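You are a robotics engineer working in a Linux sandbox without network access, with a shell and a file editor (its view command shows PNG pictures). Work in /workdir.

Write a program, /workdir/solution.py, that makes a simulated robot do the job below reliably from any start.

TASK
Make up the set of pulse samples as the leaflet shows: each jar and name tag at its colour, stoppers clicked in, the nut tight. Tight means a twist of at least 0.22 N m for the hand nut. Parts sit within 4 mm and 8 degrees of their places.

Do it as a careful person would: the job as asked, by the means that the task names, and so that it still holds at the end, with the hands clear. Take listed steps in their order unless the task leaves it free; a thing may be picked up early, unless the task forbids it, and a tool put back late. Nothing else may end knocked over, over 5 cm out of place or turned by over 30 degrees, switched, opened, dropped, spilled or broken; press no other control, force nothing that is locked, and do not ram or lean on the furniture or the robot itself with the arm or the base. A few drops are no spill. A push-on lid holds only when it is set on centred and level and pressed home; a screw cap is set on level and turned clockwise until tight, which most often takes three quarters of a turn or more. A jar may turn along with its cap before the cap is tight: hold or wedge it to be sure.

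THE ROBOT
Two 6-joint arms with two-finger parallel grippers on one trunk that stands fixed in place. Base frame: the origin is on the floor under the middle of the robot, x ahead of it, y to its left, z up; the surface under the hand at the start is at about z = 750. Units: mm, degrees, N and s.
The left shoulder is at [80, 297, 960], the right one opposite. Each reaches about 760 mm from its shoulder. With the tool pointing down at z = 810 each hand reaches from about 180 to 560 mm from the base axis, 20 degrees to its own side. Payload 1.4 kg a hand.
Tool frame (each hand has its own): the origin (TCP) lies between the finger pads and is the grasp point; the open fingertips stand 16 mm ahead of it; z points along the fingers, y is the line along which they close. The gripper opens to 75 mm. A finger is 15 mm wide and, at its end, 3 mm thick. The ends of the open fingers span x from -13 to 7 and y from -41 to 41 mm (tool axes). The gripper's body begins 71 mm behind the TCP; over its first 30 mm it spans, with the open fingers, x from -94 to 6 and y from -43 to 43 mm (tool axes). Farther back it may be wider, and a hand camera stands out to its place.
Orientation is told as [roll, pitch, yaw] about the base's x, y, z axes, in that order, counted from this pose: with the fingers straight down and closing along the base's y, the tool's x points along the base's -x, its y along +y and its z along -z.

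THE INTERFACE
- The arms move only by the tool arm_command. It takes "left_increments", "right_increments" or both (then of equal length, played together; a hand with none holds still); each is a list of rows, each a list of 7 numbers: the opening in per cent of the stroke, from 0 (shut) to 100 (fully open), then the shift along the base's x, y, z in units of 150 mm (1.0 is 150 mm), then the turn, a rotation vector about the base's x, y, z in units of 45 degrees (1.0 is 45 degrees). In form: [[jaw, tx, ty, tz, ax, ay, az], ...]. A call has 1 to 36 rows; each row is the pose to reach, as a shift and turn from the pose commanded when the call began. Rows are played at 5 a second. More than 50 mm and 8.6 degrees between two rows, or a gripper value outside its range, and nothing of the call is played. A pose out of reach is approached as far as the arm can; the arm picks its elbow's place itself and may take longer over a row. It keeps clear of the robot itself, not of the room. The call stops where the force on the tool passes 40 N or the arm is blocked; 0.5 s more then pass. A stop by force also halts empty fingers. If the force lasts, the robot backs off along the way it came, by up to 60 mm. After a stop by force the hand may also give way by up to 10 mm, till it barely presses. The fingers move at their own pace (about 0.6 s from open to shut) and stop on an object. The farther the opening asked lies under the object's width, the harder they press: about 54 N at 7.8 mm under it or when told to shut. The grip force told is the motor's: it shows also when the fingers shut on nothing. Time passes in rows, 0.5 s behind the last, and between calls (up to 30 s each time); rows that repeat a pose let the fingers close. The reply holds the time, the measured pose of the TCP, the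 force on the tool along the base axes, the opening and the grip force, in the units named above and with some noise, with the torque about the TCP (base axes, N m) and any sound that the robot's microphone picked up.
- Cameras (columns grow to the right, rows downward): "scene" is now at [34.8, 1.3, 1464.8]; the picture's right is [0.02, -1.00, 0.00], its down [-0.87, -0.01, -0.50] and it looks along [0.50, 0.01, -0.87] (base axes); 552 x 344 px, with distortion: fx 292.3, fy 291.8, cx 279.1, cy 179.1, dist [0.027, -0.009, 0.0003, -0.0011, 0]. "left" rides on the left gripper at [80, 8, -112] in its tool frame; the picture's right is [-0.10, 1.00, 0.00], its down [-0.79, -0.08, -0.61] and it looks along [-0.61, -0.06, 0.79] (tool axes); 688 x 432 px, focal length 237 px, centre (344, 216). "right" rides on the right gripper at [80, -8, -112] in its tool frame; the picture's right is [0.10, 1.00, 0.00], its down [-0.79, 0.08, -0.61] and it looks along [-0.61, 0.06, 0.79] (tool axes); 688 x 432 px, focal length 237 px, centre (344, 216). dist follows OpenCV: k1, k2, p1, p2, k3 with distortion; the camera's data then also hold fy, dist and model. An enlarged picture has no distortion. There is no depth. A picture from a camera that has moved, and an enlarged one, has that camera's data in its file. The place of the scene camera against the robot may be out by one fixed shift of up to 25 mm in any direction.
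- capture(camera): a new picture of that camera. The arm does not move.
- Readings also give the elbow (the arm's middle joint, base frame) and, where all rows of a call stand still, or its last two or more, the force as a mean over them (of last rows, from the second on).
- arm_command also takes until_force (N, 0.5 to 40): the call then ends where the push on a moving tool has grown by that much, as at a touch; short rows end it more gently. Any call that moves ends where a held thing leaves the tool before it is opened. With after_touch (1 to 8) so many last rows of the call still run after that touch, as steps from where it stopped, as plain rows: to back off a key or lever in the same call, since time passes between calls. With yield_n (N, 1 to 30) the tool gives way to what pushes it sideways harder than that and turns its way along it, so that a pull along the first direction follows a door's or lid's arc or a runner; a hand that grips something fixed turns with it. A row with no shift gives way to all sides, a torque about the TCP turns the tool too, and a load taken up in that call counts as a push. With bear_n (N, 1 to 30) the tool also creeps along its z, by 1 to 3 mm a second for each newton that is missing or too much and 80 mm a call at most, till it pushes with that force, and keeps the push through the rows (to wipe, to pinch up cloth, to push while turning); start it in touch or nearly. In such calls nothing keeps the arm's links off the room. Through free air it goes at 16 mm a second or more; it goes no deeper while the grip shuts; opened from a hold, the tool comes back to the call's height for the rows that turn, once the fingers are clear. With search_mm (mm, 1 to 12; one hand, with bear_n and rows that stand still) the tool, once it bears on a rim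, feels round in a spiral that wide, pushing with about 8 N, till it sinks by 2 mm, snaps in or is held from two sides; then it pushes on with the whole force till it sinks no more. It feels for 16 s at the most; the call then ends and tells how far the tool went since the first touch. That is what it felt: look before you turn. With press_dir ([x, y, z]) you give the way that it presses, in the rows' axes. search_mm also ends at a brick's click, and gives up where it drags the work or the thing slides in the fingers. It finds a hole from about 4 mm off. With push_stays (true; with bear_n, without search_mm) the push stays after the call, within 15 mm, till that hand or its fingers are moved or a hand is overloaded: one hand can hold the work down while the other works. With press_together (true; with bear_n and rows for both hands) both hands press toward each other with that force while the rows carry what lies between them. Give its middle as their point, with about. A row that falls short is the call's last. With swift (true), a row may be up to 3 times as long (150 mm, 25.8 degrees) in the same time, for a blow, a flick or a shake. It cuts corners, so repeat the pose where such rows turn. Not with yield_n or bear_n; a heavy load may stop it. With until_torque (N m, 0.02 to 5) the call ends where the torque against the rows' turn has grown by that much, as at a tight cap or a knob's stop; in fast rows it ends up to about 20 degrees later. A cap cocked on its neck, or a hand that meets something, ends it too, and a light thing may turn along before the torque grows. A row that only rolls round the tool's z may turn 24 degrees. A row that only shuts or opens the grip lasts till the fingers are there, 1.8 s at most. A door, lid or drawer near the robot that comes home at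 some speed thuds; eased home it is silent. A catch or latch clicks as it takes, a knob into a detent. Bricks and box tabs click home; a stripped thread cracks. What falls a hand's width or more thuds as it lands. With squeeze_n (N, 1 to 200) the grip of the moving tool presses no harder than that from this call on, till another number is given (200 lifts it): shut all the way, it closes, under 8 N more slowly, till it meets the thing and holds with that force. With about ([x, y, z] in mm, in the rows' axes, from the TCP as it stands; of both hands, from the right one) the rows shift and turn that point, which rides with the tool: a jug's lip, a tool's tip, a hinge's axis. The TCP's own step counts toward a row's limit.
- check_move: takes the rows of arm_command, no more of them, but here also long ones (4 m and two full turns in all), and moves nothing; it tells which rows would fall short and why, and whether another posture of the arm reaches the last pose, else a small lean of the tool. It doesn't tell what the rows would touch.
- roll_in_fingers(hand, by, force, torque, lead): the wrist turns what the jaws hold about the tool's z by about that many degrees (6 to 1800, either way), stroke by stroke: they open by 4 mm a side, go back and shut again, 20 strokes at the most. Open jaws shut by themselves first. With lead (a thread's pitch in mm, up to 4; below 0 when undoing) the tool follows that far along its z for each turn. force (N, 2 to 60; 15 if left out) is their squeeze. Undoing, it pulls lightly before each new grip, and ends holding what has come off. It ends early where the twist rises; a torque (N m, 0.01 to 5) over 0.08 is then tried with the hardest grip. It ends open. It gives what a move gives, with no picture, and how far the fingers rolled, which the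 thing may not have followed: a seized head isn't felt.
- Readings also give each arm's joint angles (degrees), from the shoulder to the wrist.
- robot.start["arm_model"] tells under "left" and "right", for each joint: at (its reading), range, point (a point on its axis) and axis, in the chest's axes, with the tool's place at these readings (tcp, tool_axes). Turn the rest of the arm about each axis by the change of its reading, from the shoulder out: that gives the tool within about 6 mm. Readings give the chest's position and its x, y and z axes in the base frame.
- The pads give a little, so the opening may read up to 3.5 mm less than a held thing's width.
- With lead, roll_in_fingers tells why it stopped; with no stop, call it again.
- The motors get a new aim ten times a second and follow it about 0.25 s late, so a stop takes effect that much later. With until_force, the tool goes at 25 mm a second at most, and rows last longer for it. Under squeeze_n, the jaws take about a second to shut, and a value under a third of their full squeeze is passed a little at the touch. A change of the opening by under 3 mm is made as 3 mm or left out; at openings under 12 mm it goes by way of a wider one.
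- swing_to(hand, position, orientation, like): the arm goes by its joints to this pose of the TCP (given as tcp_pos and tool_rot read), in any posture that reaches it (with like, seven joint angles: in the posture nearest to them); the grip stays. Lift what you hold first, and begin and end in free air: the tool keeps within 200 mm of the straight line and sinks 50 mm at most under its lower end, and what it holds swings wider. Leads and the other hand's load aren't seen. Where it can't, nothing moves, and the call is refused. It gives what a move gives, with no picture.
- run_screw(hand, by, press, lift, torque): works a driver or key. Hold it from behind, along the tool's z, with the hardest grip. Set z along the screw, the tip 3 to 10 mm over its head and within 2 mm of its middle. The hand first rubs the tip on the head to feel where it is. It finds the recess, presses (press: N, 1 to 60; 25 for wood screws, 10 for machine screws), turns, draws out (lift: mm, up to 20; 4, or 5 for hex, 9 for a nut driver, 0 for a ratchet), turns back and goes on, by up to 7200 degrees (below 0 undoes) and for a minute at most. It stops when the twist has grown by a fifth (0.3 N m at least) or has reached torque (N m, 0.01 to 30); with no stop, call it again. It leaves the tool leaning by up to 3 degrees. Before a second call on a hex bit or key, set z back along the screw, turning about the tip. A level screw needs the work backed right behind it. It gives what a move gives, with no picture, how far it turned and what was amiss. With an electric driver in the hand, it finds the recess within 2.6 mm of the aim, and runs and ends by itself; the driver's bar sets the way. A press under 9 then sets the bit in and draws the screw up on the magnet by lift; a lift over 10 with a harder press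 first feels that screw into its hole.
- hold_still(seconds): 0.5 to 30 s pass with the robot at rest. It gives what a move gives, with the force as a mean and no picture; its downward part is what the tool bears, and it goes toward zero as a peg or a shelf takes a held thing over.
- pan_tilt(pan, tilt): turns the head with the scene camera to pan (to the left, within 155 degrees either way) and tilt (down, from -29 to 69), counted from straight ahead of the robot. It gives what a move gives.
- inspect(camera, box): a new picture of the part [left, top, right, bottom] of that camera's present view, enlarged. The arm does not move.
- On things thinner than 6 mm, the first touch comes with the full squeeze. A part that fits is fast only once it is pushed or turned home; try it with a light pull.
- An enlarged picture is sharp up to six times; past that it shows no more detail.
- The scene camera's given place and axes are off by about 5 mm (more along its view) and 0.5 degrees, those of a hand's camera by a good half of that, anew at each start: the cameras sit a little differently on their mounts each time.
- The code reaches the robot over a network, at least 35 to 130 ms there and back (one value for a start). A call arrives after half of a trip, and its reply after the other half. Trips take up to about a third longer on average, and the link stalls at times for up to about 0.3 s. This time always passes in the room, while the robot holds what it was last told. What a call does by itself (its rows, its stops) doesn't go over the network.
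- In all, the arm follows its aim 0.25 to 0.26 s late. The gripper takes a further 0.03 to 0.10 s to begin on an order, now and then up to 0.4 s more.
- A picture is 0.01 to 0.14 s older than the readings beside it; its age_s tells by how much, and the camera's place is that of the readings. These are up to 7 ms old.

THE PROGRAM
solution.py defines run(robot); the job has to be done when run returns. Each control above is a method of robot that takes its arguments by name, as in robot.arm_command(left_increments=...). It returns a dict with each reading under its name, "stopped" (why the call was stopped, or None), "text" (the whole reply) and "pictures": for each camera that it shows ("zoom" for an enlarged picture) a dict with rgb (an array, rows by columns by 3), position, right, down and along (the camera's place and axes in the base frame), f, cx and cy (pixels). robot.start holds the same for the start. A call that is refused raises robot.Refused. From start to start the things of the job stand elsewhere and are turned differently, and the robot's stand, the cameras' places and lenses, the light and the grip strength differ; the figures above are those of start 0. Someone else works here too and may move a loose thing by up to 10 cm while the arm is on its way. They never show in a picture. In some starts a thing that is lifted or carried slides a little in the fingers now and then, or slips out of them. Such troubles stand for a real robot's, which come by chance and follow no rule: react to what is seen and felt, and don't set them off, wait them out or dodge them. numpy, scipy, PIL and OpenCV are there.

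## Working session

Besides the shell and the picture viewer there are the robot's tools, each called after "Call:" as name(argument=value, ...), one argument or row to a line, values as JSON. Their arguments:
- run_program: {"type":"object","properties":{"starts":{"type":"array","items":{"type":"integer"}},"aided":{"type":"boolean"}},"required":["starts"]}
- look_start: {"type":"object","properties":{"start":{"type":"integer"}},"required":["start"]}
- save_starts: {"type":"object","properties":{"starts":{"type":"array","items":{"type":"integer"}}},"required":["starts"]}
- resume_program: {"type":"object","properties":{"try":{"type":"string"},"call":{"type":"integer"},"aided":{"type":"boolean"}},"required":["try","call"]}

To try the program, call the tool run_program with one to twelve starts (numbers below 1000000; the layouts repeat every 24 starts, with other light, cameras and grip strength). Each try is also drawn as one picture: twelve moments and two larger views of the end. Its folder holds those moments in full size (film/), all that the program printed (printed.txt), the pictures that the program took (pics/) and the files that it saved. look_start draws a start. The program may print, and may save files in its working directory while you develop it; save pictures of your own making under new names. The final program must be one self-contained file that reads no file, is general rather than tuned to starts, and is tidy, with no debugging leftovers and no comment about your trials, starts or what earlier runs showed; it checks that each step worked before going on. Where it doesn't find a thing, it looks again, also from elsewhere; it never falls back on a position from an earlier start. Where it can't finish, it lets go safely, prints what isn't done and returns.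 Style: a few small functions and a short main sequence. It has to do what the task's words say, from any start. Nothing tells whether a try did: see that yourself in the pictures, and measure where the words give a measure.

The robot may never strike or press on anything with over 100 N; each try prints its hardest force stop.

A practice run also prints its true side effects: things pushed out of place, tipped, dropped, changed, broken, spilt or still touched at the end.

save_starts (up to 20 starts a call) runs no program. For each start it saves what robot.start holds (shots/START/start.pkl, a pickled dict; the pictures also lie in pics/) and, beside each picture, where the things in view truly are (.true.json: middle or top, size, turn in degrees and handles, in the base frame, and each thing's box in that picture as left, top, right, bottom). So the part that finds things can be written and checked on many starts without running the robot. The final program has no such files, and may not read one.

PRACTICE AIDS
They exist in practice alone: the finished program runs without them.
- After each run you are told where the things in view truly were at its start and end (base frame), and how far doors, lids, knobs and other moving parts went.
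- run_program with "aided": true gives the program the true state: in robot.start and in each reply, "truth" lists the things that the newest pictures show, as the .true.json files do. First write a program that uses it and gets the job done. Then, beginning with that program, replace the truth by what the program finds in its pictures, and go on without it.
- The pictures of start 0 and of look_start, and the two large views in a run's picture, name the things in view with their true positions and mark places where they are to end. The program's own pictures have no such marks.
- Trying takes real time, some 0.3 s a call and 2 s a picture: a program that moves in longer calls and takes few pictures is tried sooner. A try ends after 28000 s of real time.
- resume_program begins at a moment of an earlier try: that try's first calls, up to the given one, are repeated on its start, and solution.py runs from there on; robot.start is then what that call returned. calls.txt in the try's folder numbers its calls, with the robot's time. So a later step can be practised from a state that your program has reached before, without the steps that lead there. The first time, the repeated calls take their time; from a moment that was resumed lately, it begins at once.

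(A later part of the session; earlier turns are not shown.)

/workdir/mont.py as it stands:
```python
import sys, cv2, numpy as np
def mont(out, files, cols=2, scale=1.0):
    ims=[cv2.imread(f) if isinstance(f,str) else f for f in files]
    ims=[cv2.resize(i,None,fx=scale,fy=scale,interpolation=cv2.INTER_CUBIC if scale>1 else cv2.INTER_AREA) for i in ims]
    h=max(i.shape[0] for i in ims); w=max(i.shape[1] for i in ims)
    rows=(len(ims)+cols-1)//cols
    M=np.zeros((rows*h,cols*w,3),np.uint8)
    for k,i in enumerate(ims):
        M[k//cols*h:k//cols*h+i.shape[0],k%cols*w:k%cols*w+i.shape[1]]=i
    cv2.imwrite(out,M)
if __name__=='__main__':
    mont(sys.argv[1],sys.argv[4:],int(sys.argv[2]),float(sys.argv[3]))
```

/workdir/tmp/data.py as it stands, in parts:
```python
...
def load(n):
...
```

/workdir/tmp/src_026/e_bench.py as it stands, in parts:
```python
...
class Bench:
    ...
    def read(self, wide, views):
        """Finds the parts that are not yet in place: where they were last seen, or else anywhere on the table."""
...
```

Call:
run_program(
  starts=[280,281,282,283,284,285,286,287,288,289,290,291],
)

```text
start 280: the program ran to its end; ended at 1433 s after 607 calls; force stops 0; side effects: none; picture: runs/056_start280/film.png
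truly, at the start (base frame, mm): black sample jar middle [625.0, 388.0, 781.0], turned -158.0 degrees; black name tag middle [547.0, 82.0, 772.0], turned -89.0 degrees; red sample jar middle [270.0, 191.0, 781.0], turned -179.0 degrees; red name tag middle [548.0, -177.0, 772.0], turned -90.0 degrees; green sample jar middle [450.0, 352.0, 781.0], turned 145.0 degrees; green name tag middle [546.0, 148.0, 772.0], turned -89.0 degrees; yellow sample jar middle [553.0, 468.0, 781.0], turned 45.0 degrees; yellow name tag middle [545.0, 214.0, 772.0], turned -89.0 degrees; white sample jar middle [259.0, 317.0, 781.0], turned -62.0 degrees; white name tag middle [549.0, -45.0, 772.0], turned -90.0 degrees; orange sample jar middle [329.0, 461.0, 781.0], turned 61.0 degrees; orange name tag middle [548.0, -111.0, 772.0], turned -90.0 degrees; keeper bar middle [614.0, 44.0, 769.0], turned -90.0 degrees; small stopper middle [270.0, -205.0, 765.0], turned 125.0 degrees; small stopper middle [367.0, -331.0, 765.0], turned 130.0 degrees; small stopper middle [403.0, -260.0, 765.0], turned 113.0 degrees
truly, at the end (base frame, mm): black sample jar middle [458.0, 213.0, 789.0], turned 139.0 degrees; black name tag middle [413.0, 213.0, 776.0], turned -90.0 degrees; red sample jar middle [460.0, 147.0, 789.0], turned -128.0 degrees; red name tag middle [413.0, 147.0, 776.0], turned -90.0 degrees; green sample jar middle [460.0, 80.0, 789.0], turned 63.0 degrees; green name tag middle [413.0, 81.0, 776.0], turned -90.0 degrees; yellow sample jar middle [458.0, -19.0, 789.0], turned -41.0 degrees; yellow name tag middle [413.0, -19.0, 776.0], turned -90.0 degrees; white sample jar middle [460.0, -86.0, 789.0], turned -34.0 degrees; white name tag middle [413.0, -86.0, 776.0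], turned -90.0 degrees; orange sample jar middle [458.0, -152.0, 789.0], turned -68.0 degrees; orange name tag middle [413.0, -152.0, 776.0], turned -90.0 degrees; keeper bar middle [458.0, 30.0, 829.0], turned -90.0 degrees; small stopper middle [458.0, -152.0, 826.0], turned 75.0 degrees; small stopper middle [460.0, -86.0, 826.0], turned 165.0 degrees; small stopper middle [458.0, -19.0, 826.0], turned 141.0 degrees
The set is made up; the wrist read 0.54 N m against the nut.

start 281: the program ran to its end; ended at 1501 s after 608 calls; force stops 0; side effects: none; picture: runs/056_start281/film.png
truly, at the start (base frame, mm): black sample jar middle [540.0, 369.0, 781.0], turned -179.0 degrees; black name tag middle [554.0, 36.0, 772.0], turned -84.0 degrees; red sample jar middle [274.0, 146.0, 781.0], turned 158.0 degrees; red name tag middle [539.0, -239.0, 772.0], turned -90.0 degrees; green sample jar middle [536.0, 265.0, 781.0], turned -69.0 degrees; green name tag middle [546.0, 102.0, 772.0], turned -84.0 degrees; yellow sample jar middle [380.0, 498.0, 781.0], turned 140.0 degrees; yellow name tag middle [539.0, 167.0, 772.0], turned -84.0 degrees; white sample jar middle [362.0, 291.0, 781.0], turned -168.0 degrees; white name tag middle [538.0, -107.0, 772.0], turned -90.0 degrees; orange sample jar middle [389.0, 418.0, 781.0], turned -76.0 degrees; orange name tag middle [539.0, -173.0, 772.0], turned -90.0 degrees; keeper bar middle [652.0, 6.0, 769.0], turned -94.0 degrees; small stopper middle [377.0, -309.0, 765.0], turned -37.0 degrees; small stopper middle [321.0, -432.0, 765.0], turned 179.0 degrees; small stopper middle [447.0, -350.0, 765.0], turned 85.0 degrees
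truly, at the end (base frame, mm): black sample jar middle [461.0, 161.0, 789.0], turned 169.0 degrees; black name tag middle [415.0, 162.0, 776.0], turned -90.0 degrees; red sample jar middle [460.0, 95.0, 789.0], turned -169.0 degrees; red name tag middle [415.0, 96.0, 776.0], turned -90.0 degrees; green sample jar middle [460.0, 29.0, 789.0], turned -143.0 degrees; green name tag middle [415.0, 30.0, 776.0], turned -90.0 degrees; yellow sample jar middle [461.0, -71.0, 789.0], turned 51.0 degrees; yellow name tag middle [414.0, -70.0, 776.0], turned -90.0 degrees; white sample jar middle [460.0, -136.0, 789.0], turned 145.0 degrees; white name tag middle [415.0, -137.0, 776.0], turned -90.0 degrees; orange sample jar middle [461.0, -204.0, 789.0], turned 156.0 degrees; orange name tag middle [414.0, -203.0, 776.0], turned -90.0 degrees; keeper bar middle [461.0, -21.0, 829.0], turned -89.0 degrees; small stopper middle [460.0, -136.0, 826.0], turned -13.0 degrees; small stopper middle [461.0, -204.0, 826.0], turned -141.0 degrees; small stopper middle [461.0, -71.0, 826.0], turned 122.0 degrees
Setback: the orange jar is not where it was
The set is made up; the wrist read 0.58 N m against the nut.

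start 282: the program ran to its end; ended at 1445 s after 578 calls; force stops 0; side effects: none; picture: runs/056_start282/film.png
truly, at the start (base frame, mm): black sample jar middle [497.0, 335.0, 781.0], turned 177.0 degrees; black name tag middle [533.0, 83.0, 772.0], turned -93.0 degrees; red sample jar middle [242.0, 134.0, 781.0], turned 40.0 degrees; red name tag middle [540.0, -206.0, 772.0], turned -91.0 degrees; green sample jar middle [394.0, 258.0, 781.0], turned 0.0 degrees; green name tag middle [537.0, 149.0, 772.0], turned -93.0 degrees; yellow sample jar middle [529.0, 425.0, 781.0], turned -25.0 degrees; yellow name tag middle [541.0, 215.0, 772.0], turned -93.0 degrees; white sample jar middle [429.0, 328.0, 781.0], turned -175.0 degrees; white name tag middle [542.0, -74.0, 772.0], turned -91.0 degrees; orange sample jar middle [290.0, 296.0, 781.0], turned 83.0 degrees; orange name tag middle [541.0, -140.0, 772.0], turned -91.0 degrees; keeper bar middle [622.0, 9.0, 769.0], turned -91.0 degrees; small stopper middle [274.0, -316.0, 765.0], turned -12.0 degrees; small stopper middle [548.0, -453.0, 765.0], turned 16.0 degrees; small stopper middle [413.0, -414.0, 765.0], turned 154.0 degrees
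truly, at the end (base frame, mm): black sample jar middle [461.0, 163.0, 789.0], turned 169.0 degrees; black name tag middle [414.0, 162.0, 776.0], turned -90.0 degrees; red sample jar middle [461.0, 95.0, 789.0], turned 85.0 degrees; red name tag middle [414.0, 96.0, 776.0], turned -90.0 degrees; green sample jar middle [461.0, 30.0, 789.0], turned -72.0 degrees; green name tag middle [414.0, 31.0, 776.0], turned -90.0 degrees; yellow sample jar middle [460.0, -70.0, 789.0], turned -100.0 degrees; yellow name tag middle [414.0, -69.0, 776.0], turned -90.0 degrees; white sample jar middle [460.0, -136.0, 789.0], turned 136.0 degrees; white name tag middle [414.0, -136.0, 776.0], turned -91.0 degrees; orange sample jar middle [459.0, -202.0, 789.0], turned -6.0 degrees; orange name tag middle [414.0, -202.0, 776.0], turned -90.0 degrees; keeper bar middle [460.0, -21.0, 829.0], turned -90.0 degrees; small stopper middle [459.0, -202.0, 826.0], turned -54.0 degrees; small stopper middle [461.0, 95.0, 826.0], turned 78.0 degrees; small stopper middle [460.0, -136.0, 826.0], turned -167.0 degrees
The set is made up; the wrist read 0.57 N m against the nut.

start 283: the program ran to its end; ended at 1513 s after 622 calls; force stops 0; side effects: none; picture: runs/056_start283/film.png
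truly, at the start (base frame, mm): black sample jar middle [529.0, 431.0, 781.0], turned -168.0 degrees; black name tag middle [543.0, 84.0, 772.0], turned -92.0 degrees; red sample jar middle [312.0, 232.0, 781.0], turned 180.0 degrees; red name tag middle [549.0, -182.0, 772.0], turned -87.0 degrees; green sample jar middle [556.0, 336.0, 781.0], turned -163.0 degrees; green name tag middle [546.0, 150.0, 772.0], turned -92.0 degrees; yellow sample jar middle [516.0, 540.0, 781.0], turned -140.0 degrees; yellow name tag middle [548.0, 216.0, 772.0], turned -92.0 degrees; white sample jar middle [367.0, 308.0, 781.0], turned -101.0 degrees; white name tag middle [543.0, -50.0, 772.0], turned -87.0 degrees; orange sample jar middle [379.0, 394.0, 781.0], turned -180.0 degrees; orange name tag middle [546.0, -116.0, 772.0], turned -87.0 degrees; keeper bar middle [630.0, 34.0, 769.0], turned -85.0 degrees; small stopper middle [270.0, -176.0, 765.0], turned -9.0 degrees; small stopper middle [366.0, -301.0, 765.0], turned -21.0 degrees; small stopper middle [622.0, -254.0, 765.0], turned -27.0 degrees
truly, at the end (base frame, mm): black sample jar middle [459.0, 213.0, 789.0], turned 163.0 degrees; black name tag middle [414.0, 212.0, 776.0], turned -90.0 degrees; red sample jar middle [459.0, 145.0, 789.0], turned 174.0 degrees; red name tag middle [414.0, 146.0, 776.0], turned -90.0 degrees; green sample jar middle [460.0, 80.0, 789.0], turned 119.0 degrees; green name tag middle [414.0, 80.0, 776.0], turned -90.0 degrees; yellow sample jar middle [461.0, -20.0, 789.0], turned 124.0 degrees; yellow name tag middle [413.0, -20.0, 776.0], turned -90.0 degrees; white sample jar middle [460.0, -85.0, 789.0], turned -146.0 degrees; white name tag middle [413.0, -87.0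, 776.0], turned -90.0 degrees; orange sample jar middle [459.0, -153.0, 789.0], turned 79.0 degrees; orange name tag middle [413.0, -152.0, 776.0], turned -90.0 degrees; keeper bar middle [461.0, 30.0, 829.0], turned -90.0 degrees; small stopper middle [459.0, -153.0, 826.0], turned -64.0 degrees; small stopper middle [460.0, -85.0, 826.0], turned 8.0 degrees; small stopper middle [459.0, 145.0, 826.0], turned 64.0 degrees
Setback: the orange jar is not where it was
The set is made up; the wrist read 0.52 N m against the nut.

start 284: the program ran to its end; ended at 1422 s after 568 calls; force stops 0; side effects: none; picture: runs/056_start284/film.png
truly, at the start (base frame, mm): black sample jar middle [496.0, 410.0, 781.0], turned -81.0 degrees; black name tag middle [533.0, 20.0, 772.0], turned -96.0 degrees; red sample jar middle [241.0, 204.0, 781.0], turned -76.0 degrees; red name tag middle [557.0, -249.0, 772.0], turned -84.0 degrees; green sample jar middle [386.0, 249.0, 781.0], turned 176.0 degrees; green name tag middle [540.0, 85.0, 772.0], turned -96.0 degrees; yellow sample jar middle [556.0, 508.0, 781.0], turned -139.0 degrees; yellow name tag middle [548.0, 151.0, 772.0], turned -96.0 degrees; white sample jar middle [475.0, 300.0, 781.0], turned 158.0 degrees; white name tag middle [543.0, -118.0, 772.0], turned -84.0 degrees; orange sample jar middle [302.0, 349.0, 781.0], turned 59.0 degrees; orange name tag middle [550.0, -184.0, 772.0], turned -84.0 degrees; keeper bar middle [632.0, -41.0, 769.0], turned -92.0 degrees; small stopper middle [438.0, -410.0, 765.0], turned -12.0 degrees; small stopper middle [430.0, -539.0, 765.0], turned 79.0 degrees; small stopper middle [406.0, -339.0, 765.0], turned 86.0 degrees
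truly, at the end (base frame, mm): black sample jar middle [461.0, 162.0, 789.0], turned -100.0 degrees; black name tag middle [415.0, 162.0, 776.0], turned -90.0 degrees; red sample jar middle [461.0, 96.0, 789.0], turned -75.0 degrees; red name tag middle [415.0, 96.0, 776.0], turned -90.0 degrees; green sample jar middle [461.0, 29.0, 789.0], turned 106.0 degrees; green name tag middle [414.0, 30.0, 776.0], turned -90.0 degrees; yellow sample jar middle [461.0, -71.0, 789.0], turned 140.0 degrees; yellow name tag middle [414.0, -70.0, 776.0], turned -90.0 degrees; white sample jar middle [459.0, -137.0, 789.0], turned 109.0 degrees; white name tag middle [414.0, -136.0, 776.0], turned -91.0 degrees; orange sample jar middle [460.0, -203.0, 789.0], turned -71.0 degrees; orange name tag middle [414.0, -202.0, 776.0], turned -90.0 degrees; keeper bar middle [461.0, -20.0, 829.0], turned -90.0 degrees; small stopper middle [459.0, -137.0, 826.0], turned 28.0 degrees; small stopper middle [461.0, -71.0, 826.0], turned 144.0 degrees; small stopper middle [460.0, -203.0, 826.0], turned 107.0 degrees
The set is made up; the wrist read 0.54 N m against the nut.

start 285: the program ran to its end; ended at 1547 s after 647 calls; force stops 0; side effects: none; picture: runs/056_start285/film.png
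truly, at the start (base frame, mm): black sample jar middle [530.0, 330.0, 781.0], turned 132.0 degrees; black name tag middle [557.0, -30.0, 772.0], turned -88.0 degrees; red sample jar middle [308.0, 272.0, 781.0], turned -17.0 degrees; red name tag middle [547.0, -257.0, 772.0], turned -89.0 degrees; green sample jar middle [379.0, 211.0, 781.0], turned 4.0 degrees; green name tag middle [555.0, 36.0, 772.0], turned -88.0 degrees; yellow sample jar middle [609.0, 402.0, 781.0], turned -60.0 degrees; yellow name tag middle [553.0, 102.0, 772.0], turned -88.0 degrees; white sample jar middle [452.0, 299.0, 781.0], turned -169.0 degrees; white name tag middle [546.0, -125.0, 772.0], turned -89.0 degrees; orange sample jar middle [423.0, 411.0, 781.0], turned -95.0 degrees; orange name tag middle [547.0, -191.0, 772.0], turned -89.0 degrees; keeper bar middle [620.0, -88.0, 769.0], turned -91.0 degrees; small stopper middle [544.0, -389.0, 765.0], turned -49.0 degrees; small stopper middle [301.0, -410.0, 765.0], turned -68.0 degrees; small stopper middle [418.0, -403.0, 765.0], turned 35.0 degrees
truly, at the end (base frame, mm): black sample jar middle [460.0, 114.0, 789.0], turned 74.0 degrees; black name tag middle [415.0, 113.0, 776.0], turned -90.0 degrees; red sample jar middle [459.0, 47.0, 789.0], turned -28.0 degrees; red name tag middle [414.0, 47.0, 776.0], turned -90.0 degrees; green sample jar middle [461.0, -20.0, 789.0], turned -49.0 degrees; green name tag middle [414.0, -19.0, 776.0], turned -90.0 degrees; yellow sample jar middle [461.0, -119.0, 789.0], turned -119.0 degrees; yellow name tag middle [414.0, -119.0, 776.0], turned -90.0 degrees; white sample jar middle [460.0, -185.0, 789.0], turned -101.0 degrees; white name tag middle [414.0, -185.0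, 776.0], turned -91.0 degrees; orange sample jar middle [460.0, -251.0, 789.0], turned 153.0 degrees; orange name tag middle [414.0, -251.0, 776.0], turned -90.0 degrees; keeper bar middle [459.0, -70.0, 829.0], turned -90.0 degrees; small stopper middle [461.0, -20.0, 826.0], turned -3.0 degrees; small stopper middle [460.0, -251.0, 826.0], turned -6.0 degrees; small stopper middle [460.0, -185.0, 826.0], turned 67.0 degrees
Setback: a move of the left arm fell short: stopped in row 6 (left hand): the held thing left the tool; the commanded pose is now the measured one
The set is made up; the wrist read 0.58 N m against the nut.

start 286: the program ran to its end; ended at 1534 s after 649 calls; force stops 0; side effects: none; picture: runs/056_start286/film.png
truly, at the start (base frame, mm): black sample jar middle [599.0, 353.0, 781.0], turned 162.0 degrees; black name tag middle [554.0, 136.0, 772.0], turned -86.0 degrees; red sample jar middle [359.0, 389.0, 781.0], turned -162.0 degrees; red name tag middle [543.0, -127.0, 772.0], turned -85.0 degrees; green sample jar middle [471.0, 348.0, 781.0], turned 172.0 degrees; green name tag middle [550.0, 202.0, 772.0], turned -86.0 degrees; yellow sample jar middle [513.0, 527.0, 781.0], turned -162.0 degrees; yellow name tag middle [546.0, 268.0, 772.0], turned -86.0 degrees; white sample jar middle [451.0, 431.0, 781.0], turned -115.0 degrees; white name tag middle [532.0, 5.0, 772.0], turned -85.0 degrees; orange sample jar middle [343.0, 506.0, 781.0], turned -154.0 degrees; orange name tag middle [538.0, -61.0, 772.0], turned -85.0 degrees; keeper bar middle [646.0, 96.0, 769.0], turned -86.0 degrees; small stopper middle [325.0, -262.0, 765.0], turned 41.0 degrees; small stopper middle [404.0, -279.0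, 765.0], turned 168.0 degrees; small stopper middle [412.0, -203.0, 765.0], turned -120.0 degrees
truly, at the end (base frame, mm): black sample jar middle [460.0, 262.0, 789.0], turned 152.0 degrees; black name tag middle [414.0, 262.0, 776.0], turned -90.0 degrees; red sample jar middle [461.0, 195.0, 789.0], turned -67.0 degrees; red name tag middle [414.0, 196.0, 776.0], turned -90.0 degrees; green sample jar middle [459.0, 129.0, 789.0], turned 97.0 degrees; green name tag middle [414.0, 130.0, 776.0], turned -90.0 degrees; yellow sample jar middle [459.0, 29.0, 789.0], turned 108.0 degrees; yellow name tag middle [414.0, 30.0, 776.0], turned -90.0 degrees; white sample jar middle [458.0, -36.0, 789.0], turned 154.0 degrees; white name tag middle [413.0, -37.0, 776.0], turned -90.0 degrees; orange sample jar middle [458.0, -102.0, 789.0], turned 124.0 degrees; orange name tag middle [413.0, -103.0, 776.0], turned -90.0 degrees; keeper bar middle [460.0, 79.0, 829.0], turned -91.0 degrees; small stopper middle [458.0, -102.0, 826.0], turned 31.0 degrees; small stopper middle [458.0, -36.0, 826.0], turned -161.0 degrees; small stopper middle [459.0, 129.0, 826.0], turned -87.0 degrees
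Setback: a move of the left arm fell short: stopped in row 7 (left hand): the held thing left the tool; the commanded pose is now the measured one
Setback: the yellow jar is not where it was
The set is made up; the wrist read 0.52 N m against the nut.

start 287: the program ran to its end; ended at 1506 s after 612 calls; force stops 0; side effects: none; picture: runs/056_start287/film.png
truly, at the start (base frame, mm): black sample jar middle [521.0, 387.0, 781.0], turned 150.0 degrees; black name tag middle [549.0, 73.0, 772.0], turned -85.0 degrees; red sample jar middle [295.0, 348.0, 781.0], turned -138.0 degrees; red name tag middle [553.0, -173.0, 772.0], turned -83.0 degrees; green sample jar middle [508.0, 298.0, 781.0], turned -171.0 degrees; green name tag middle [544.0, 139.0, 772.0], turned -85.0 degrees; yellow sample jar middle [554.0, 515.0, 781.0], turned -152.0 degrees; yellow name tag middle [538.0, 205.0, 772.0], turned -85.0 degrees; white sample jar middle [414.0, 382.0, 781.0], turned -174.0 degrees; white name tag middle [536.0, -42.0, 772.0], turned -83.0 degrees; orange sample jar middle [413.0, 554.0, 781.0], turned 118.0 degrees; orange name tag middle [544.0, -107.0, 772.0], turned -83.0 degrees; keeper bar middle [619.0, 29.0, 769.0], turned -90.0 degrees; small stopper middle [351.0, -142.0, 765.0], turned 150.0 degrees; small stopper middle [302.0, -391.0, 765.0], turned 104.0 degrees; small stopper middle [409.0, -241.0, 765.0], turned 172.0 degrees
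truly, at the end (base frame, mm): black sample jar middle [460.0, 213.0, 789.0], turned -173.0 degrees; black name tag middle [414.0, 212.0, 776.0], turned -90.0 degrees; red sample jar middle [461.0, 146.0, 789.0], turned 176.0 degrees; red name tag middle [414.0, 145.0, 776.0], turned -91.0 degrees; green sample jar middle [460.0, 79.0, 789.0], turned 113.0 degrees; green name tag middle [414.0, 80.0, 776.0], turned -90.0 degrees; yellow sample jar middle [459.0, -19.0, 789.0], turned 117.0 degrees; yellow name tag middle [414.0, -20.0, 776.0], turned -90.0 degrees; white sample jar middle [460.0, -87.0, 789.0], turned 130.0 degrees; white name tag middle [414.0, -86.0, 776.0], turned -90.0 degrees; orange sample jar middle [460.0, -153.0, 789.0], turned 0.0 degrees; orange name tag middle [414.0, -152.0, 776.0], turned -90.0 degrees; keeper bar middle [461.0, 31.0, 829.0], turned -90.0 degrees; small stopper middle [459.0, -19.0, 826.0], turned 157.0 degrees; small stopper middle [460.0, -153.0, 826.0], turned 158.0 degrees; small stopper middle [460.0, 79.0, 826.0], turned -154.0 degrees
The set is made up; the wrist read 0.51 N m against the nut.

start 288: the program ran to its end; ended at 1498 s after 620 calls; force stops 0; side effects: none; picture: runs/056_start288/film.png
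truly, at the start (base frame, mm): black name tag middle [535.0, 73.0, 772.0], turned -100.0 degrees; red sample jar middle [294.0, 300.0, 781.0], turned 163.0 degrees; red name tag middle [543.0, -168.0, 772.0], turned -86.0 degrees; green sample jar middle [560.0, 317.0, 781.0], turned -130.0 degrees; green name tag middle [546.0, 138.0, 772.0], turned -100.0 degrees; yellow sample jar middle [604.0, 558.0, 781.0], turned 9.0 degrees; yellow name tag middle [557.0, 203.0, 772.0], turned -100.0 degrees; white sample jar middle [454.0, 320.0, 781.0], turned -173.0 degrees; white name tag middle [533.0, -36.0, 772.0], turned -86.0 degrees; orange sample jar middle [395.0, 412.0, 781.0], turned -101.0 degrees; orange name tag middle [538.0, -102.0, 772.0], turned -86.0 degrees; keeper bar middle [621.0, 18.0, 769.0], turned -90.0 degrees; small stopper middle [404.0, -270.0, 765.0], turned 65.0 degrees; small stopper middle [408.0, -339.0, 765.0], turned 80.0 degrees; small stopper middle [481.0, -323.0, 765.0], turned 33.0 degrees; small stopper middle [490.0, -420.0, 765.0], turned -106.0 degrees
truly, at the end (base frame, mm): black sample jar middle [460.0, 212.0, 789.0], turned -96.0 degrees; black name tag middle [414.0, 211.0, 776.0], turned -90.0 degrees; red sample jar middle [459.0, 145.0, 789.0], turned -173.0 degrees; red name tag middle [414.0, 146.0, 776.0], turned -90.0 degrees; green sample jar middle [460.0, 79.0, 789.0], turned 154.0 degrees; green name tag middle [414.0, 80.0, 776.0], turned -90.0 degrees; yellow sample jar middle [459.0, -19.0, 789.0], turned -100.0 degrees; yellow name tag middle [414.0, -20.0, 776.0], turned -90.0 degrees; white sample jar middle [459.0, -87.0, 789.0], turned 124.0 degrees; white name tag middle [413.0, -87.0,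 776.0], turned -90.0 degrees; orange sample jar middle [458.0, -153.0, 789.0], turned 158.0 degrees; orange name tag middle [413.0, -153.0, 776.0], turned -90.0 degrees; keeper bar middle [460.0, 30.0, 829.0], turned -90.0 degrees; small stopper middle [458.0, -153.0, 826.0], turned 80.0 degrees; small stopper middle [459.0, -87.0, 826.0], turned 114.0 degrees; small stopper middle [459.0, -19.0, 826.0], turned 71.0 degrees
The set is made up; the wrist read 0.51 N m against the nut.

start 289: the program ran to its end; ended at 555 s after 292 calls; force stops 0; side effects: none; picture: runs/056_start289/film.png
truly, at the start (base frame, mm): black sample jar middle [431.0, 472.0, 781.0], turned -164.0 degrees; black name tag middle [539.0, 151.0, 772.0], turned -92.0 degrees; red sample jar middle [314.0, 271.0, 781.0], turned -141.0 degrees; red name tag middle [546.0, -96.0, 772.0], turned -89.0 degrees; green sample jar middle [464.0, 398.0, 781.0], turned -153.0 degrees; green name tag middle [542.0, 217.0, 772.0], turned -92.0 degrees; yellow sample jar middle [599.0, 534.0, 781.0], turned 170.0 degrees; yellow name tag middle [544.0, 283.0, 772.0], turned -92.0 degrees; white sample jar middle [326.0, 441.0, 781.0], turned -118.0 degrees; white name tag middle [545.0, 36.0, 772.0], turned -89.0 degrees; orange sample jar middle [290.0, 527.0, 781.0], turned -27.0 degrees; orange name tag middle [545.0, -30.0, 772.0], turned -89.0 degrees; keeper bar middle [613.0, 15.0, 769.0], turned -89.0 degrees; small stopper middle [297.0, -299.0, 765.0], turned 50.0 degrees; small stopper middle [472.0, -304.0, 765.0], turned -13.0 degrees; small stopper middle [354.0, -198.0, 765.0], turned 165.0 degrees
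truly, at the end (base frame, mm): black sample jar middle [461.0, 262.0, 789.0], turned 166.0 degrees; black name tag middle [539.0, 151.0, 772.0], turned -92.0 degrees; red sample jar middle [459.0, 195.0, 789.0], turned -150.0 degrees; red name tag middle [546.0, -96.0, 772.0], turned -89.0 degrees; green sample jar middle [475.0, 418.0, 781.0], turned 88.0 degrees; green name tag middle [542.0, 217.0, 772.0], turned -92.0 degrees; yellow sample jar middle [459.0, 31.0, 789.0], turned 53.0 degrees; yellow name tag middle [544.0, 283.0, 772.0], turned -92.0 degrees; white sample jar middle [461.0, -36.0, 789.0], turned 174.0 degrees; white name tag middle [545.0, 36.0, 772.0], turned -89.0 degrees; orange sample jar middle [460.0, -102.0, 789.0], turned -132.0 degrees; orange name tag middle [545.0, -30.0, 772.0], turned -89.0 degrees; keeper bar middle [613.0, 15.0, 769.0], turned -89.0 degrees; small stopper middle [297.0, -299.0, 765.0], turned 50.0 degrees; small stopper middle [472.0, -304.0, 765.0], turned -13.0 degrees; small stopper middle [354.0, -198.0, 765.0], turned 165.0 degrees
Setback: the green jar is not where it was
Setback: a move of the left arm fell short: stopped in row 7 (left hand): the held thing left the tool; the commanded pose is now the measured one
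Setback: the left arm cannot reach [569. 365. 900.]
Setback: the green jar is not where it was
Setback: the green jar is not where it was
Setback: the green jar is not where it was
Setback: the green jar is not where it was
Setback: the green jar is not where it was
Not done: green jar, stopper of the black jar, stopper of the red jar, stopper of the green jar, stopper of the yellow jar, stopper of the white jar, stopper of the orange jar, black name tag, red name tag, green name tag, yellow name tag, white name tag, orange name tag, keeper bar, hand nut, tightening the nut

start 290: the program ran to its end; ended at 1460 s after 593 calls; force stops 0; side effects: none; picture: runs/056_start290/film.png
truly, at the start (base frame, mm): black sample jar middle [486.0, 386.0, 781.0], turned -95.0 degrees; black name tag middle [545.0, 86.0, 772.0], turned -90.0 degrees; red sample jar middle [344.0, 157.0, 781.0], turned -127.0 degrees; red name tag middle [559.0, -167.0, 772.0], turned -84.0 degrees; green sample jar middle [407.0, 316.0, 781.0], turned -152.0 degrees; green name tag middle [545.0, 152.0, 772.0], turned -90.0 degrees; yellow sample jar middle [415.0, 392.0, 781.0], turned 156.0 degrees; yellow name tag middle [545.0, 218.0, 772.0], turned -90.0 degrees; white sample jar middle [312.0, 387.0, 781.0], turned 34.0 degrees; white name tag middle [546.0, -35.0, 772.0], turned -84.0 degrees; orange sample jar middle [514.0, 456.0, 781.0], turned -160.0 degrees; orange name tag middle [552.0, -101.0, 772.0], turned -84.0 degrees; keeper bar middle [629.0, 19.0, 769.0], turned -88.0 degrees; small stopper middle [360.0, -326.0, 765.0], turned 166.0 degrees; small stopper middle [314.0, -448.0, 765.0], turned 53.0 degrees; small stopper middle [385.0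, -248.0, 765.0], turned 76.0 degrees
truly, at the end (base frame, mm): black sample jar middle [461.0, 212.0, 789.0], turned -105.0 degrees; black name tag middle [414.0, 212.0, 776.0], turned -90.0 degrees; red sample jar middle [460.0, 146.0, 789.0], turned -121.0 degrees; red name tag middle [414.0, 146.0, 776.0], turned -90.0 degrees; green sample jar middle [460.0, 79.0, 789.0], turned 131.0 degrees; green name tag middle [414.0, 80.0, 776.0], turned -90.0 degrees; yellow sample jar middle [459.0, -20.0, 789.0], turned 69.0 degrees; yellow name tag middle [414.0, -20.0, 776.0], turned -90.0 degrees; white sample jar middle [458.0, -87.0, 789.0], turned -74.0 degrees; white name tag middle [414.0, -86.0, 776.0], turned -90.0 degrees; orange sample jar middle [459.0, -153.0, 789.0], turned 84.0 degrees; orange name tag middle [413.0, -152.0, 776.0], turned -90.0 degrees; keeper bar middle [460.0, 30.0, 829.0], turned -90.0 degrees; small stopper middle [458.0, -87.0, 826.0], turned -160.0 degrees; small stopper middle [459.0, -153.0, 826.0], turned 121.0 degrees; small stopper middle [459.0, -20.0, 826.0], turned 103.0 degrees
The set is made up; the wrist read 0.53 N m against the nut.

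start 291: the program ran to its end; ended at 1492 s after 591 calls; force stops 0; side effects: none; picture: runs/056_start291/film.png
truly, at the start (base frame, mm): black sample jar middle [504.0, 417.0, 781.0], turned 171.0 degrees; black name tag middle [556.0, 69.0, 772.0], turned -84.0 degrees; red sample jar middle [297.0, 254.0, 781.0], turned 33.0 degrees; red name tag middle [542.0, -185.0, 772.0], turned -91.0 degrees; green sample jar middle [480.0, 343.0, 781.0], turned -167.0 degrees; green name tag middle [550.0, 135.0, 772.0], turned -84.0 degrees; yellow sample jar middle [615.0, 443.0, 781.0], turned -89.0 degrees; yellow name tag middle [543.0, 200.0, 772.0], turned -84.0 degrees; white sample jar middle [391.0, 414.0, 781.0], turned -23.0 degrees; white name tag middle [545.0, -53.0, 772.0], turned -91.0 degrees; orange sample jar middle [302.0, 422.0, 781.0], turned 147.0 degrees; orange name tag middle [544.0, -119.0, 772.0], turned -91.0 degrees; keeper bar middle [654.0, 24.0, 769.0], turned -92.0 degrees; small stopper middle [401.0, -238.0, 765.0], turned 10.0 degrees; small stopper middle [403.0, -422.0, 765.0], turned -85.0 degrees; small stopper middle [485.0, -330.0, 765.0], turned 67.0 degrees
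truly, at the end (base frame, mm): black sample jar middle [461.0, 212.0, 789.0], turned 83.0 degrees; black name tag middle [414.0, 211.0, 776.0], turned -91.0 degrees; red sample jar middle [460.0, 145.0, 789.0], turned 65.0 degrees; red name tag middle [414.0, 145.0, 776.0], turned -90.0 degrees; green sample jar middle [460.0, 79.0, 789.0], turned 113.0 degrees; green name tag middle [414.0, 80.0, 776.0], turned -90.0 degrees; yellow sample jar middle [460.0, -21.0, 789.0], turned -175.0 degrees; yellow name tag middle [413.0, -20.0, 776.0], turned -90.0 degrees; white sample jar middle [459.0, -87.0, 789.0], turned -103.0 degrees; white name tag middle [414.0, -87.0, 776.0], turned -90.0 degrees; orange sample jar middle [460.0, -153.0, 789.0], turned 24.0 degrees; orange name tag middle [413.0, -153.0, 776.0], turned -90.0 degrees; keeper bar middle [460.0, 31.0, 829.0], turned -90.0 degrees; small stopper middle [460.0, -153.0, 826.0], turned 21.0 degrees; small stopper middle [459.0, -87.0, 826.0], turned -36.0 degrees; small stopper middle [460.0, -21.0, 826.0], turned 107.0 degrees
The set is made up; the wrist read 0.52 N m against the nut.
```

```bash
cd /workdir; ls runs/056_start289/pics/*.png | xargs -n1 basename | sed -n '60,400p' | tr '\n' ' '; echo; sed -n '195,292p' runs/056_start289/calls.txt | awk '{printf "%s %s %s; ",$1,$2,$4}'
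```

```text
179_zoom.png 180_zoom.png 181_zoom.png 182_zoom.png 183_zoom.png 186_zoom.png 190_zoom.png 199_scene.png 200_zoom.png 201_scene.png 202_zoom.png 203_zoom.png 204_zoom.png 205_zoom.png 206_zoom.png 207_zoom.png 210_zoom.png 215_zoom.png 220_zoom.png 229_zoom.png 235_scene.png 236_zoom.png 237_scene.png 238_zoom.png 239_zoom.png 240_zoom.png 241_zoom.png 242_zoom.png 243_zoom.png 246_zoom.png 253_zoom.png 258_zoom.png 262_zoom.png 265_scene.png 266_zoom.png 267_scene.png 268_zoom.png 269_zoom.png 270_zoom.png 271_zoom.png 272_zoom.png 273_zoom.png 276_zoom.png 281_scene.png 282_zoom.png 283_scene.png 284_zoom.png 285_zoom.png 286_zoom.png 287_zoom.png 288_zoom.png 289_zoom.png 292_zoom.png 297_scene.png 298_zoom.png 299_scene.png 300_zoom.png 301_zoom.png 302_zoom.png 303_zoom.png 304_zoom.png 305_zoom.png 308_zoom.png 313_scene.png 314_zoom.png 315_scene.png 316_zoom.png 317_zoom.png 318_zoom.png 319_zoom.png 320_zoom.png 321_zoom.png 324_zoom.png 
195 423.1 inspect; 196 425.2 arm_command; 197 427.2 arm_command; 198 428.4 arm_command; 199 430.5 swing_to; 200 430.6 capture; 201 430.8 inspect; 202 431.0 capture; 203 431.1 inspect; 204 431.2 inspect; 205 431.3 inspect; 206 431.4 inspect; 207 431.5 inspect; 208 431.6 inspect; 209 442.1 swing_to; 210 445.1 arm_command; 211 445.2 inspect; 212 446.6 arm_command; 213 447.8 arm_command; 214 450.2 arm_command; 215 454.6 arm_command; 216 457.0 arm_command; 217 457.1 inspect; 218 458.6 arm_command; 219 460.0 arm_command; 220 467.8 arm_command; 221 469.2 arm_command; 222 469.3 inspect; 223 471.3 arm_command; 224 472.7 arm_command; 225 474.9 arm_command; 226 475.0 inspect; 227 476.8 arm_command; 228 478.4 swing_to; 229 478.5 capture; 230 478.6 inspect; 231 478.8 capture; 232 478.9 inspect; 233 479.0 inspect; 234 479.1 inspect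; 235 479.2 inspect; 236 479.3 inspect; 237 479.4 inspect; 238 488.0 swing_to; 239 491.0 arm_command; 240 491.1 inspect; 241 492.6 arm_command; 242 494.6 arm_command; 243 495.6 arm_command; 244 497.2 swing_to; 245 497.3 capture; 246 497.5 inspect; 247 497.7 capture; 248 497.8 inspect; 249 497.9 inspect; 250 498.0 inspect; 251 498.1 inspect; 252 498.2 inspect; 253 498.3 inspect; 254 507.4 swing_to; 255 510.5 arm_command; 256 510.5 inspect; 257 512.1 arm_command; 258 514.1 arm_command; 259 515.1 arm_command; 260 516.7 swing_to; 261 516.8 capture; 262 516.9 inspect; 263 517.1 capture; 264 517.2 inspect; 265 517.3 inspect; 266 517.4 inspect; 267 517.5 inspect; 268 517.6 inspect; 269 517.7 inspect; 270 526.5 swing_to; 271 529.5 arm_command; 272 529.6 inspect; 273 531.2 arm_command; 274 533.2 arm_command; 275 534.2 arm_command; 276 535.8 swing_to; 277 535.9 capture; 278 536.0 inspect; 279 536.3 capture; 280 536.4 inspect; 281 536.5 inspect; 282 536.6 inspect; 283 536.7 inspect; 284 536.8 inspect; 285 536.9 inspect; 286 545.2 swing_to; 287 548.3 arm_command; 288 548.4 inspect; 289 549.9 arm_command; 290 551.9 arm_command; 291 552.9 arm_command; 292 554.5 swing_to; 
```

View /workdir/runs/056_start289/film.png

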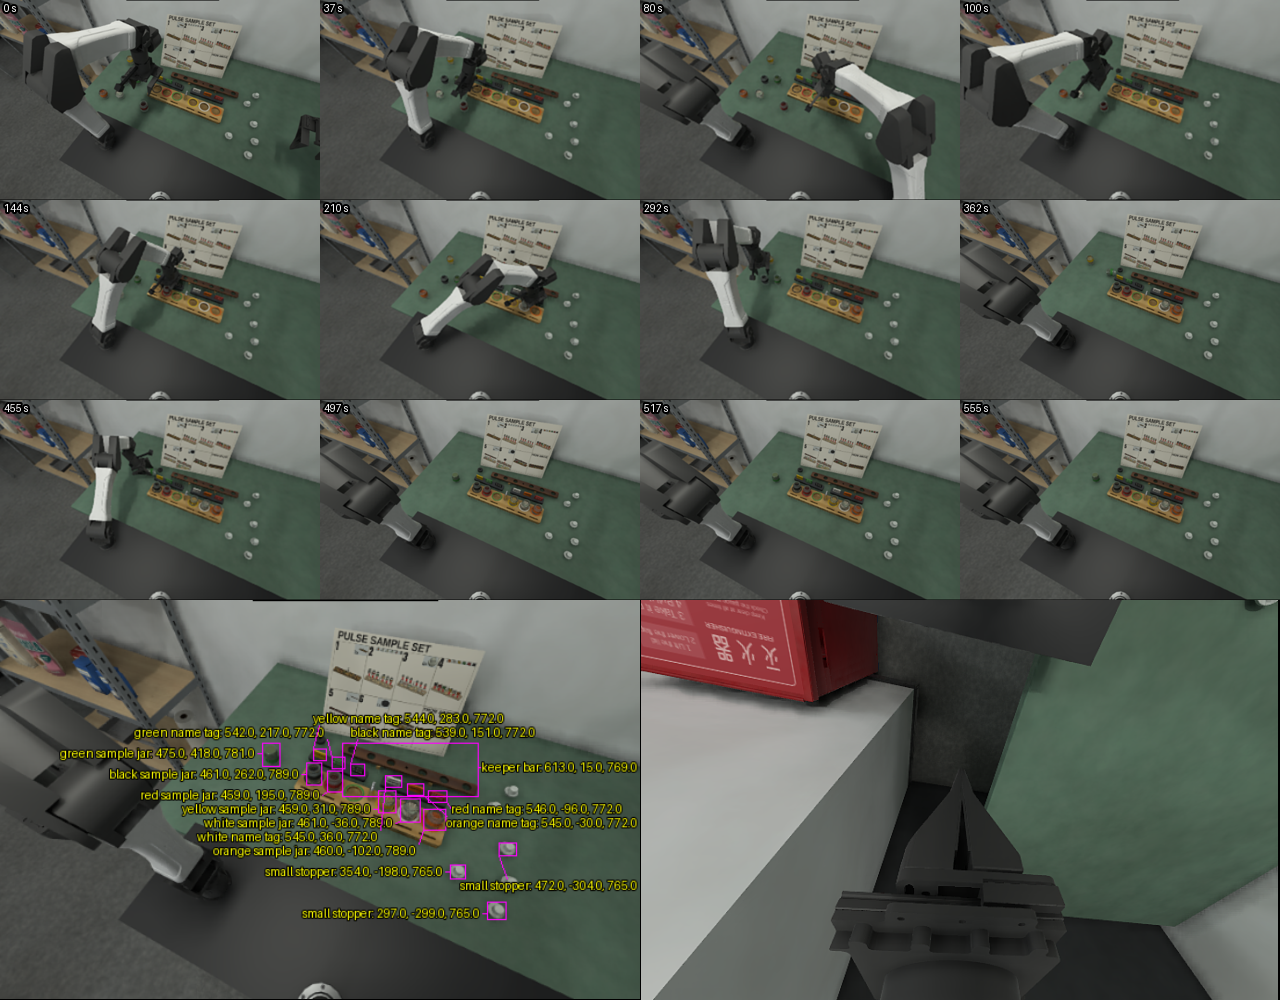

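```bash
cd /workdir; python3 - <<'EOF'
import cv2,numpy as np,glob
d='/workdir/runs/056_start289/pics/'
ims=[]
for n in (186,190,210,215,220,229,246,253,258,262,276,292):
    im=cv2.resize(cv2.imread(glob.glob(d+f'{n:03d}_*.png')[0]),(440,276)); im=np.clip(im*1.5,0,255).astype(np.uint8); cv2.putText(im,str(n),(4,16),0,.6,(0,255,255)); ims.append(im)
cv2.imwrite('/workdir/tmp/a.png',np.vstack([np.hstack(ims[i:i+3]) for i in range(0,12,3)]))
EOF
```

```text
(no output)
```

View /workdir/tmp/a.png

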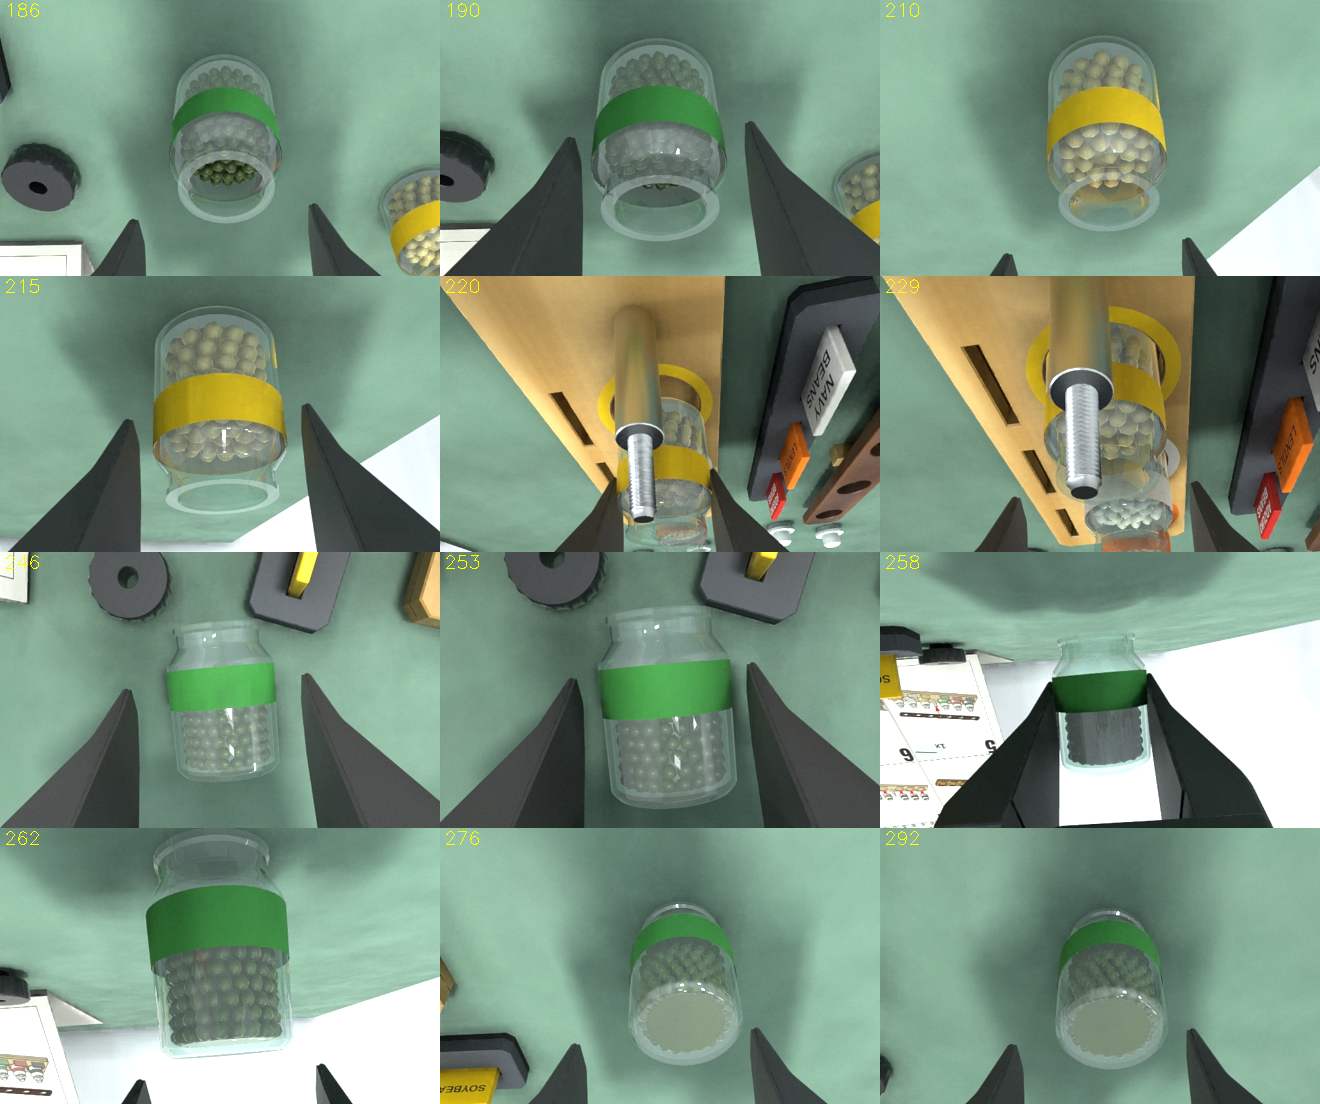

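```bash
cd /workdir; cat > tmp/fallen1.py <<'EOF'
import sys; sys.path.insert(0,'/workdir'); sys.path.insert(0,'/workdir/tmp')
from data import *
out=[]
for d in sorted(glob.glob('/workdir/runs/0[3-5][0-9]_start*')):
    try:
        if 'fallen' not in open(d+'/log.txt').read(): continue
        LOG,F=pickle.load(open(d+'/log.pkl','rb'))
    except Exception: continue
    fs=[f for f in F if f['cls']=='FallenJar' and not f['held']]
    if fs: print(d[-13:],[(f['n'],f['colour'],round(f['score'],2)) for f in fs])
    out+=[dict(f,run=d.split('/')[-1]) for f in fs]
pickle.dump(out,open('/workdir/tmp/fallen_fits.pkl','wb'))
EOF
python3 tmp/fallen1.py; grep -l "search fallen.*array" runs/*/log.txt | tr '\n' ' '; ls tmp/*.py | tr '\n' ' '
```

```text
/034_start179 [(172, 'white', np.float64(0.94)), (174, 'white', np.float64(0.76)), (183, 'white', np.float64(0.98)), (185, 'white', np.float64(1.0)), (188, 'white', np.float64(0.96))]
/052_start266 [(186, 'white', np.float64(1.0)), (189, 'white', np.float64(0.95))]
/052_start270 [(227, 'green', np.float64(1.0)), (230, 'green', np.float64(1.0))]
/052_start279 [(176, 'green', np.float64(0.98)), (180, 'green', np.float64(0.99))]
/055_start270 [(227, 'green', np.float64(0.12))]
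runs/029_start26/log.txt runs/029_start39/log.txt runs/030_start108/log.txt runs/031_start27/log.txt runs/031_start30/log.txt runs/031_start34/log.txt runs/031_start36/log.txt runs/031_start41/log.txt runs/033_start149/log.txt runs/033_start153/log.txt runs/033_start156/log.txt runs/033_start162/log.txt runs/034_start168/log.txt runs/034_start172/log.txt runs/034_start175/log.txt runs/034_start176/log.txt runs/034_start179/log.txt runs/052_start266/log.txt runs/052_start269/log.txt runs/052_start270/log.txt runs/052_start279/log.txt runs/053_start269/log.txt tmp/a.py tmp/band.py tmp/band2.py tmp/bandtest.py tmp/barfit.py tmp/bargrip.py tmp/barplan.py tmp/barplan2.py tmp/bp.py tmp/bun.py tmp/bun2.py tmp/bun3.py tmp/cal.py tmp/cal2.py tmp/cal3.py tmp/cal4.py tmp/cal5.py tmp/calls.py tmp/ck.py tmp/collect1.py tmp/collect2.py tmp/core_027.py tmp/core_028.py tmp/cover.py tmp/data.py tmp/depth.py tmp/dims.py tmp/e50.py tmp/e51.py tmp/e52.py tmp/ed.py tmp/fall1.py tmp/fallen1.py tmp/final.py tmp/final_032.py tmp/final_035.py tmp/final_049.py tmp/final_050.py tmp/final_052.py tmp/final_056.py tmp/final_test.py tmp/fits.py tmp/heldtag.py tmp/hid.py tmp/holderline.py tmp/homes.py tmp/joints.py tmp/la.py tmp/nutdim.py tmp/nutdim2.py tmp/one.py tmp/pathclear.py tmp/plantest.py tmp/pr.py tmp/pr2.py tmp/r12.py tmp/r12b.py tmp/r12c.py tmp/r18.py tmp/r243.py tmp/r269.py tmp/r269b.py tmp/replay.py tmp/resurvey.py tmp/show_survey.py tmp/showfit.py tmp/slide.py tmp/slide2.py tmp/slide3.py tmp/slow.py tmp/sol_012.py tmp/sol_018.py tmp/sol_full.py tmp/still.py tmp/sweep.py tmp/sweeptest.py tmp/t1.py tmp/t10.py tmp/t2.py tmp/t3.py tmp/t4.py tmp/t5.py tmp/t6.py tmp/t7.py tmp/t8.py tmp/t9.py tmp/tagvar.py tmp/two.py tmp/x206.py 
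```

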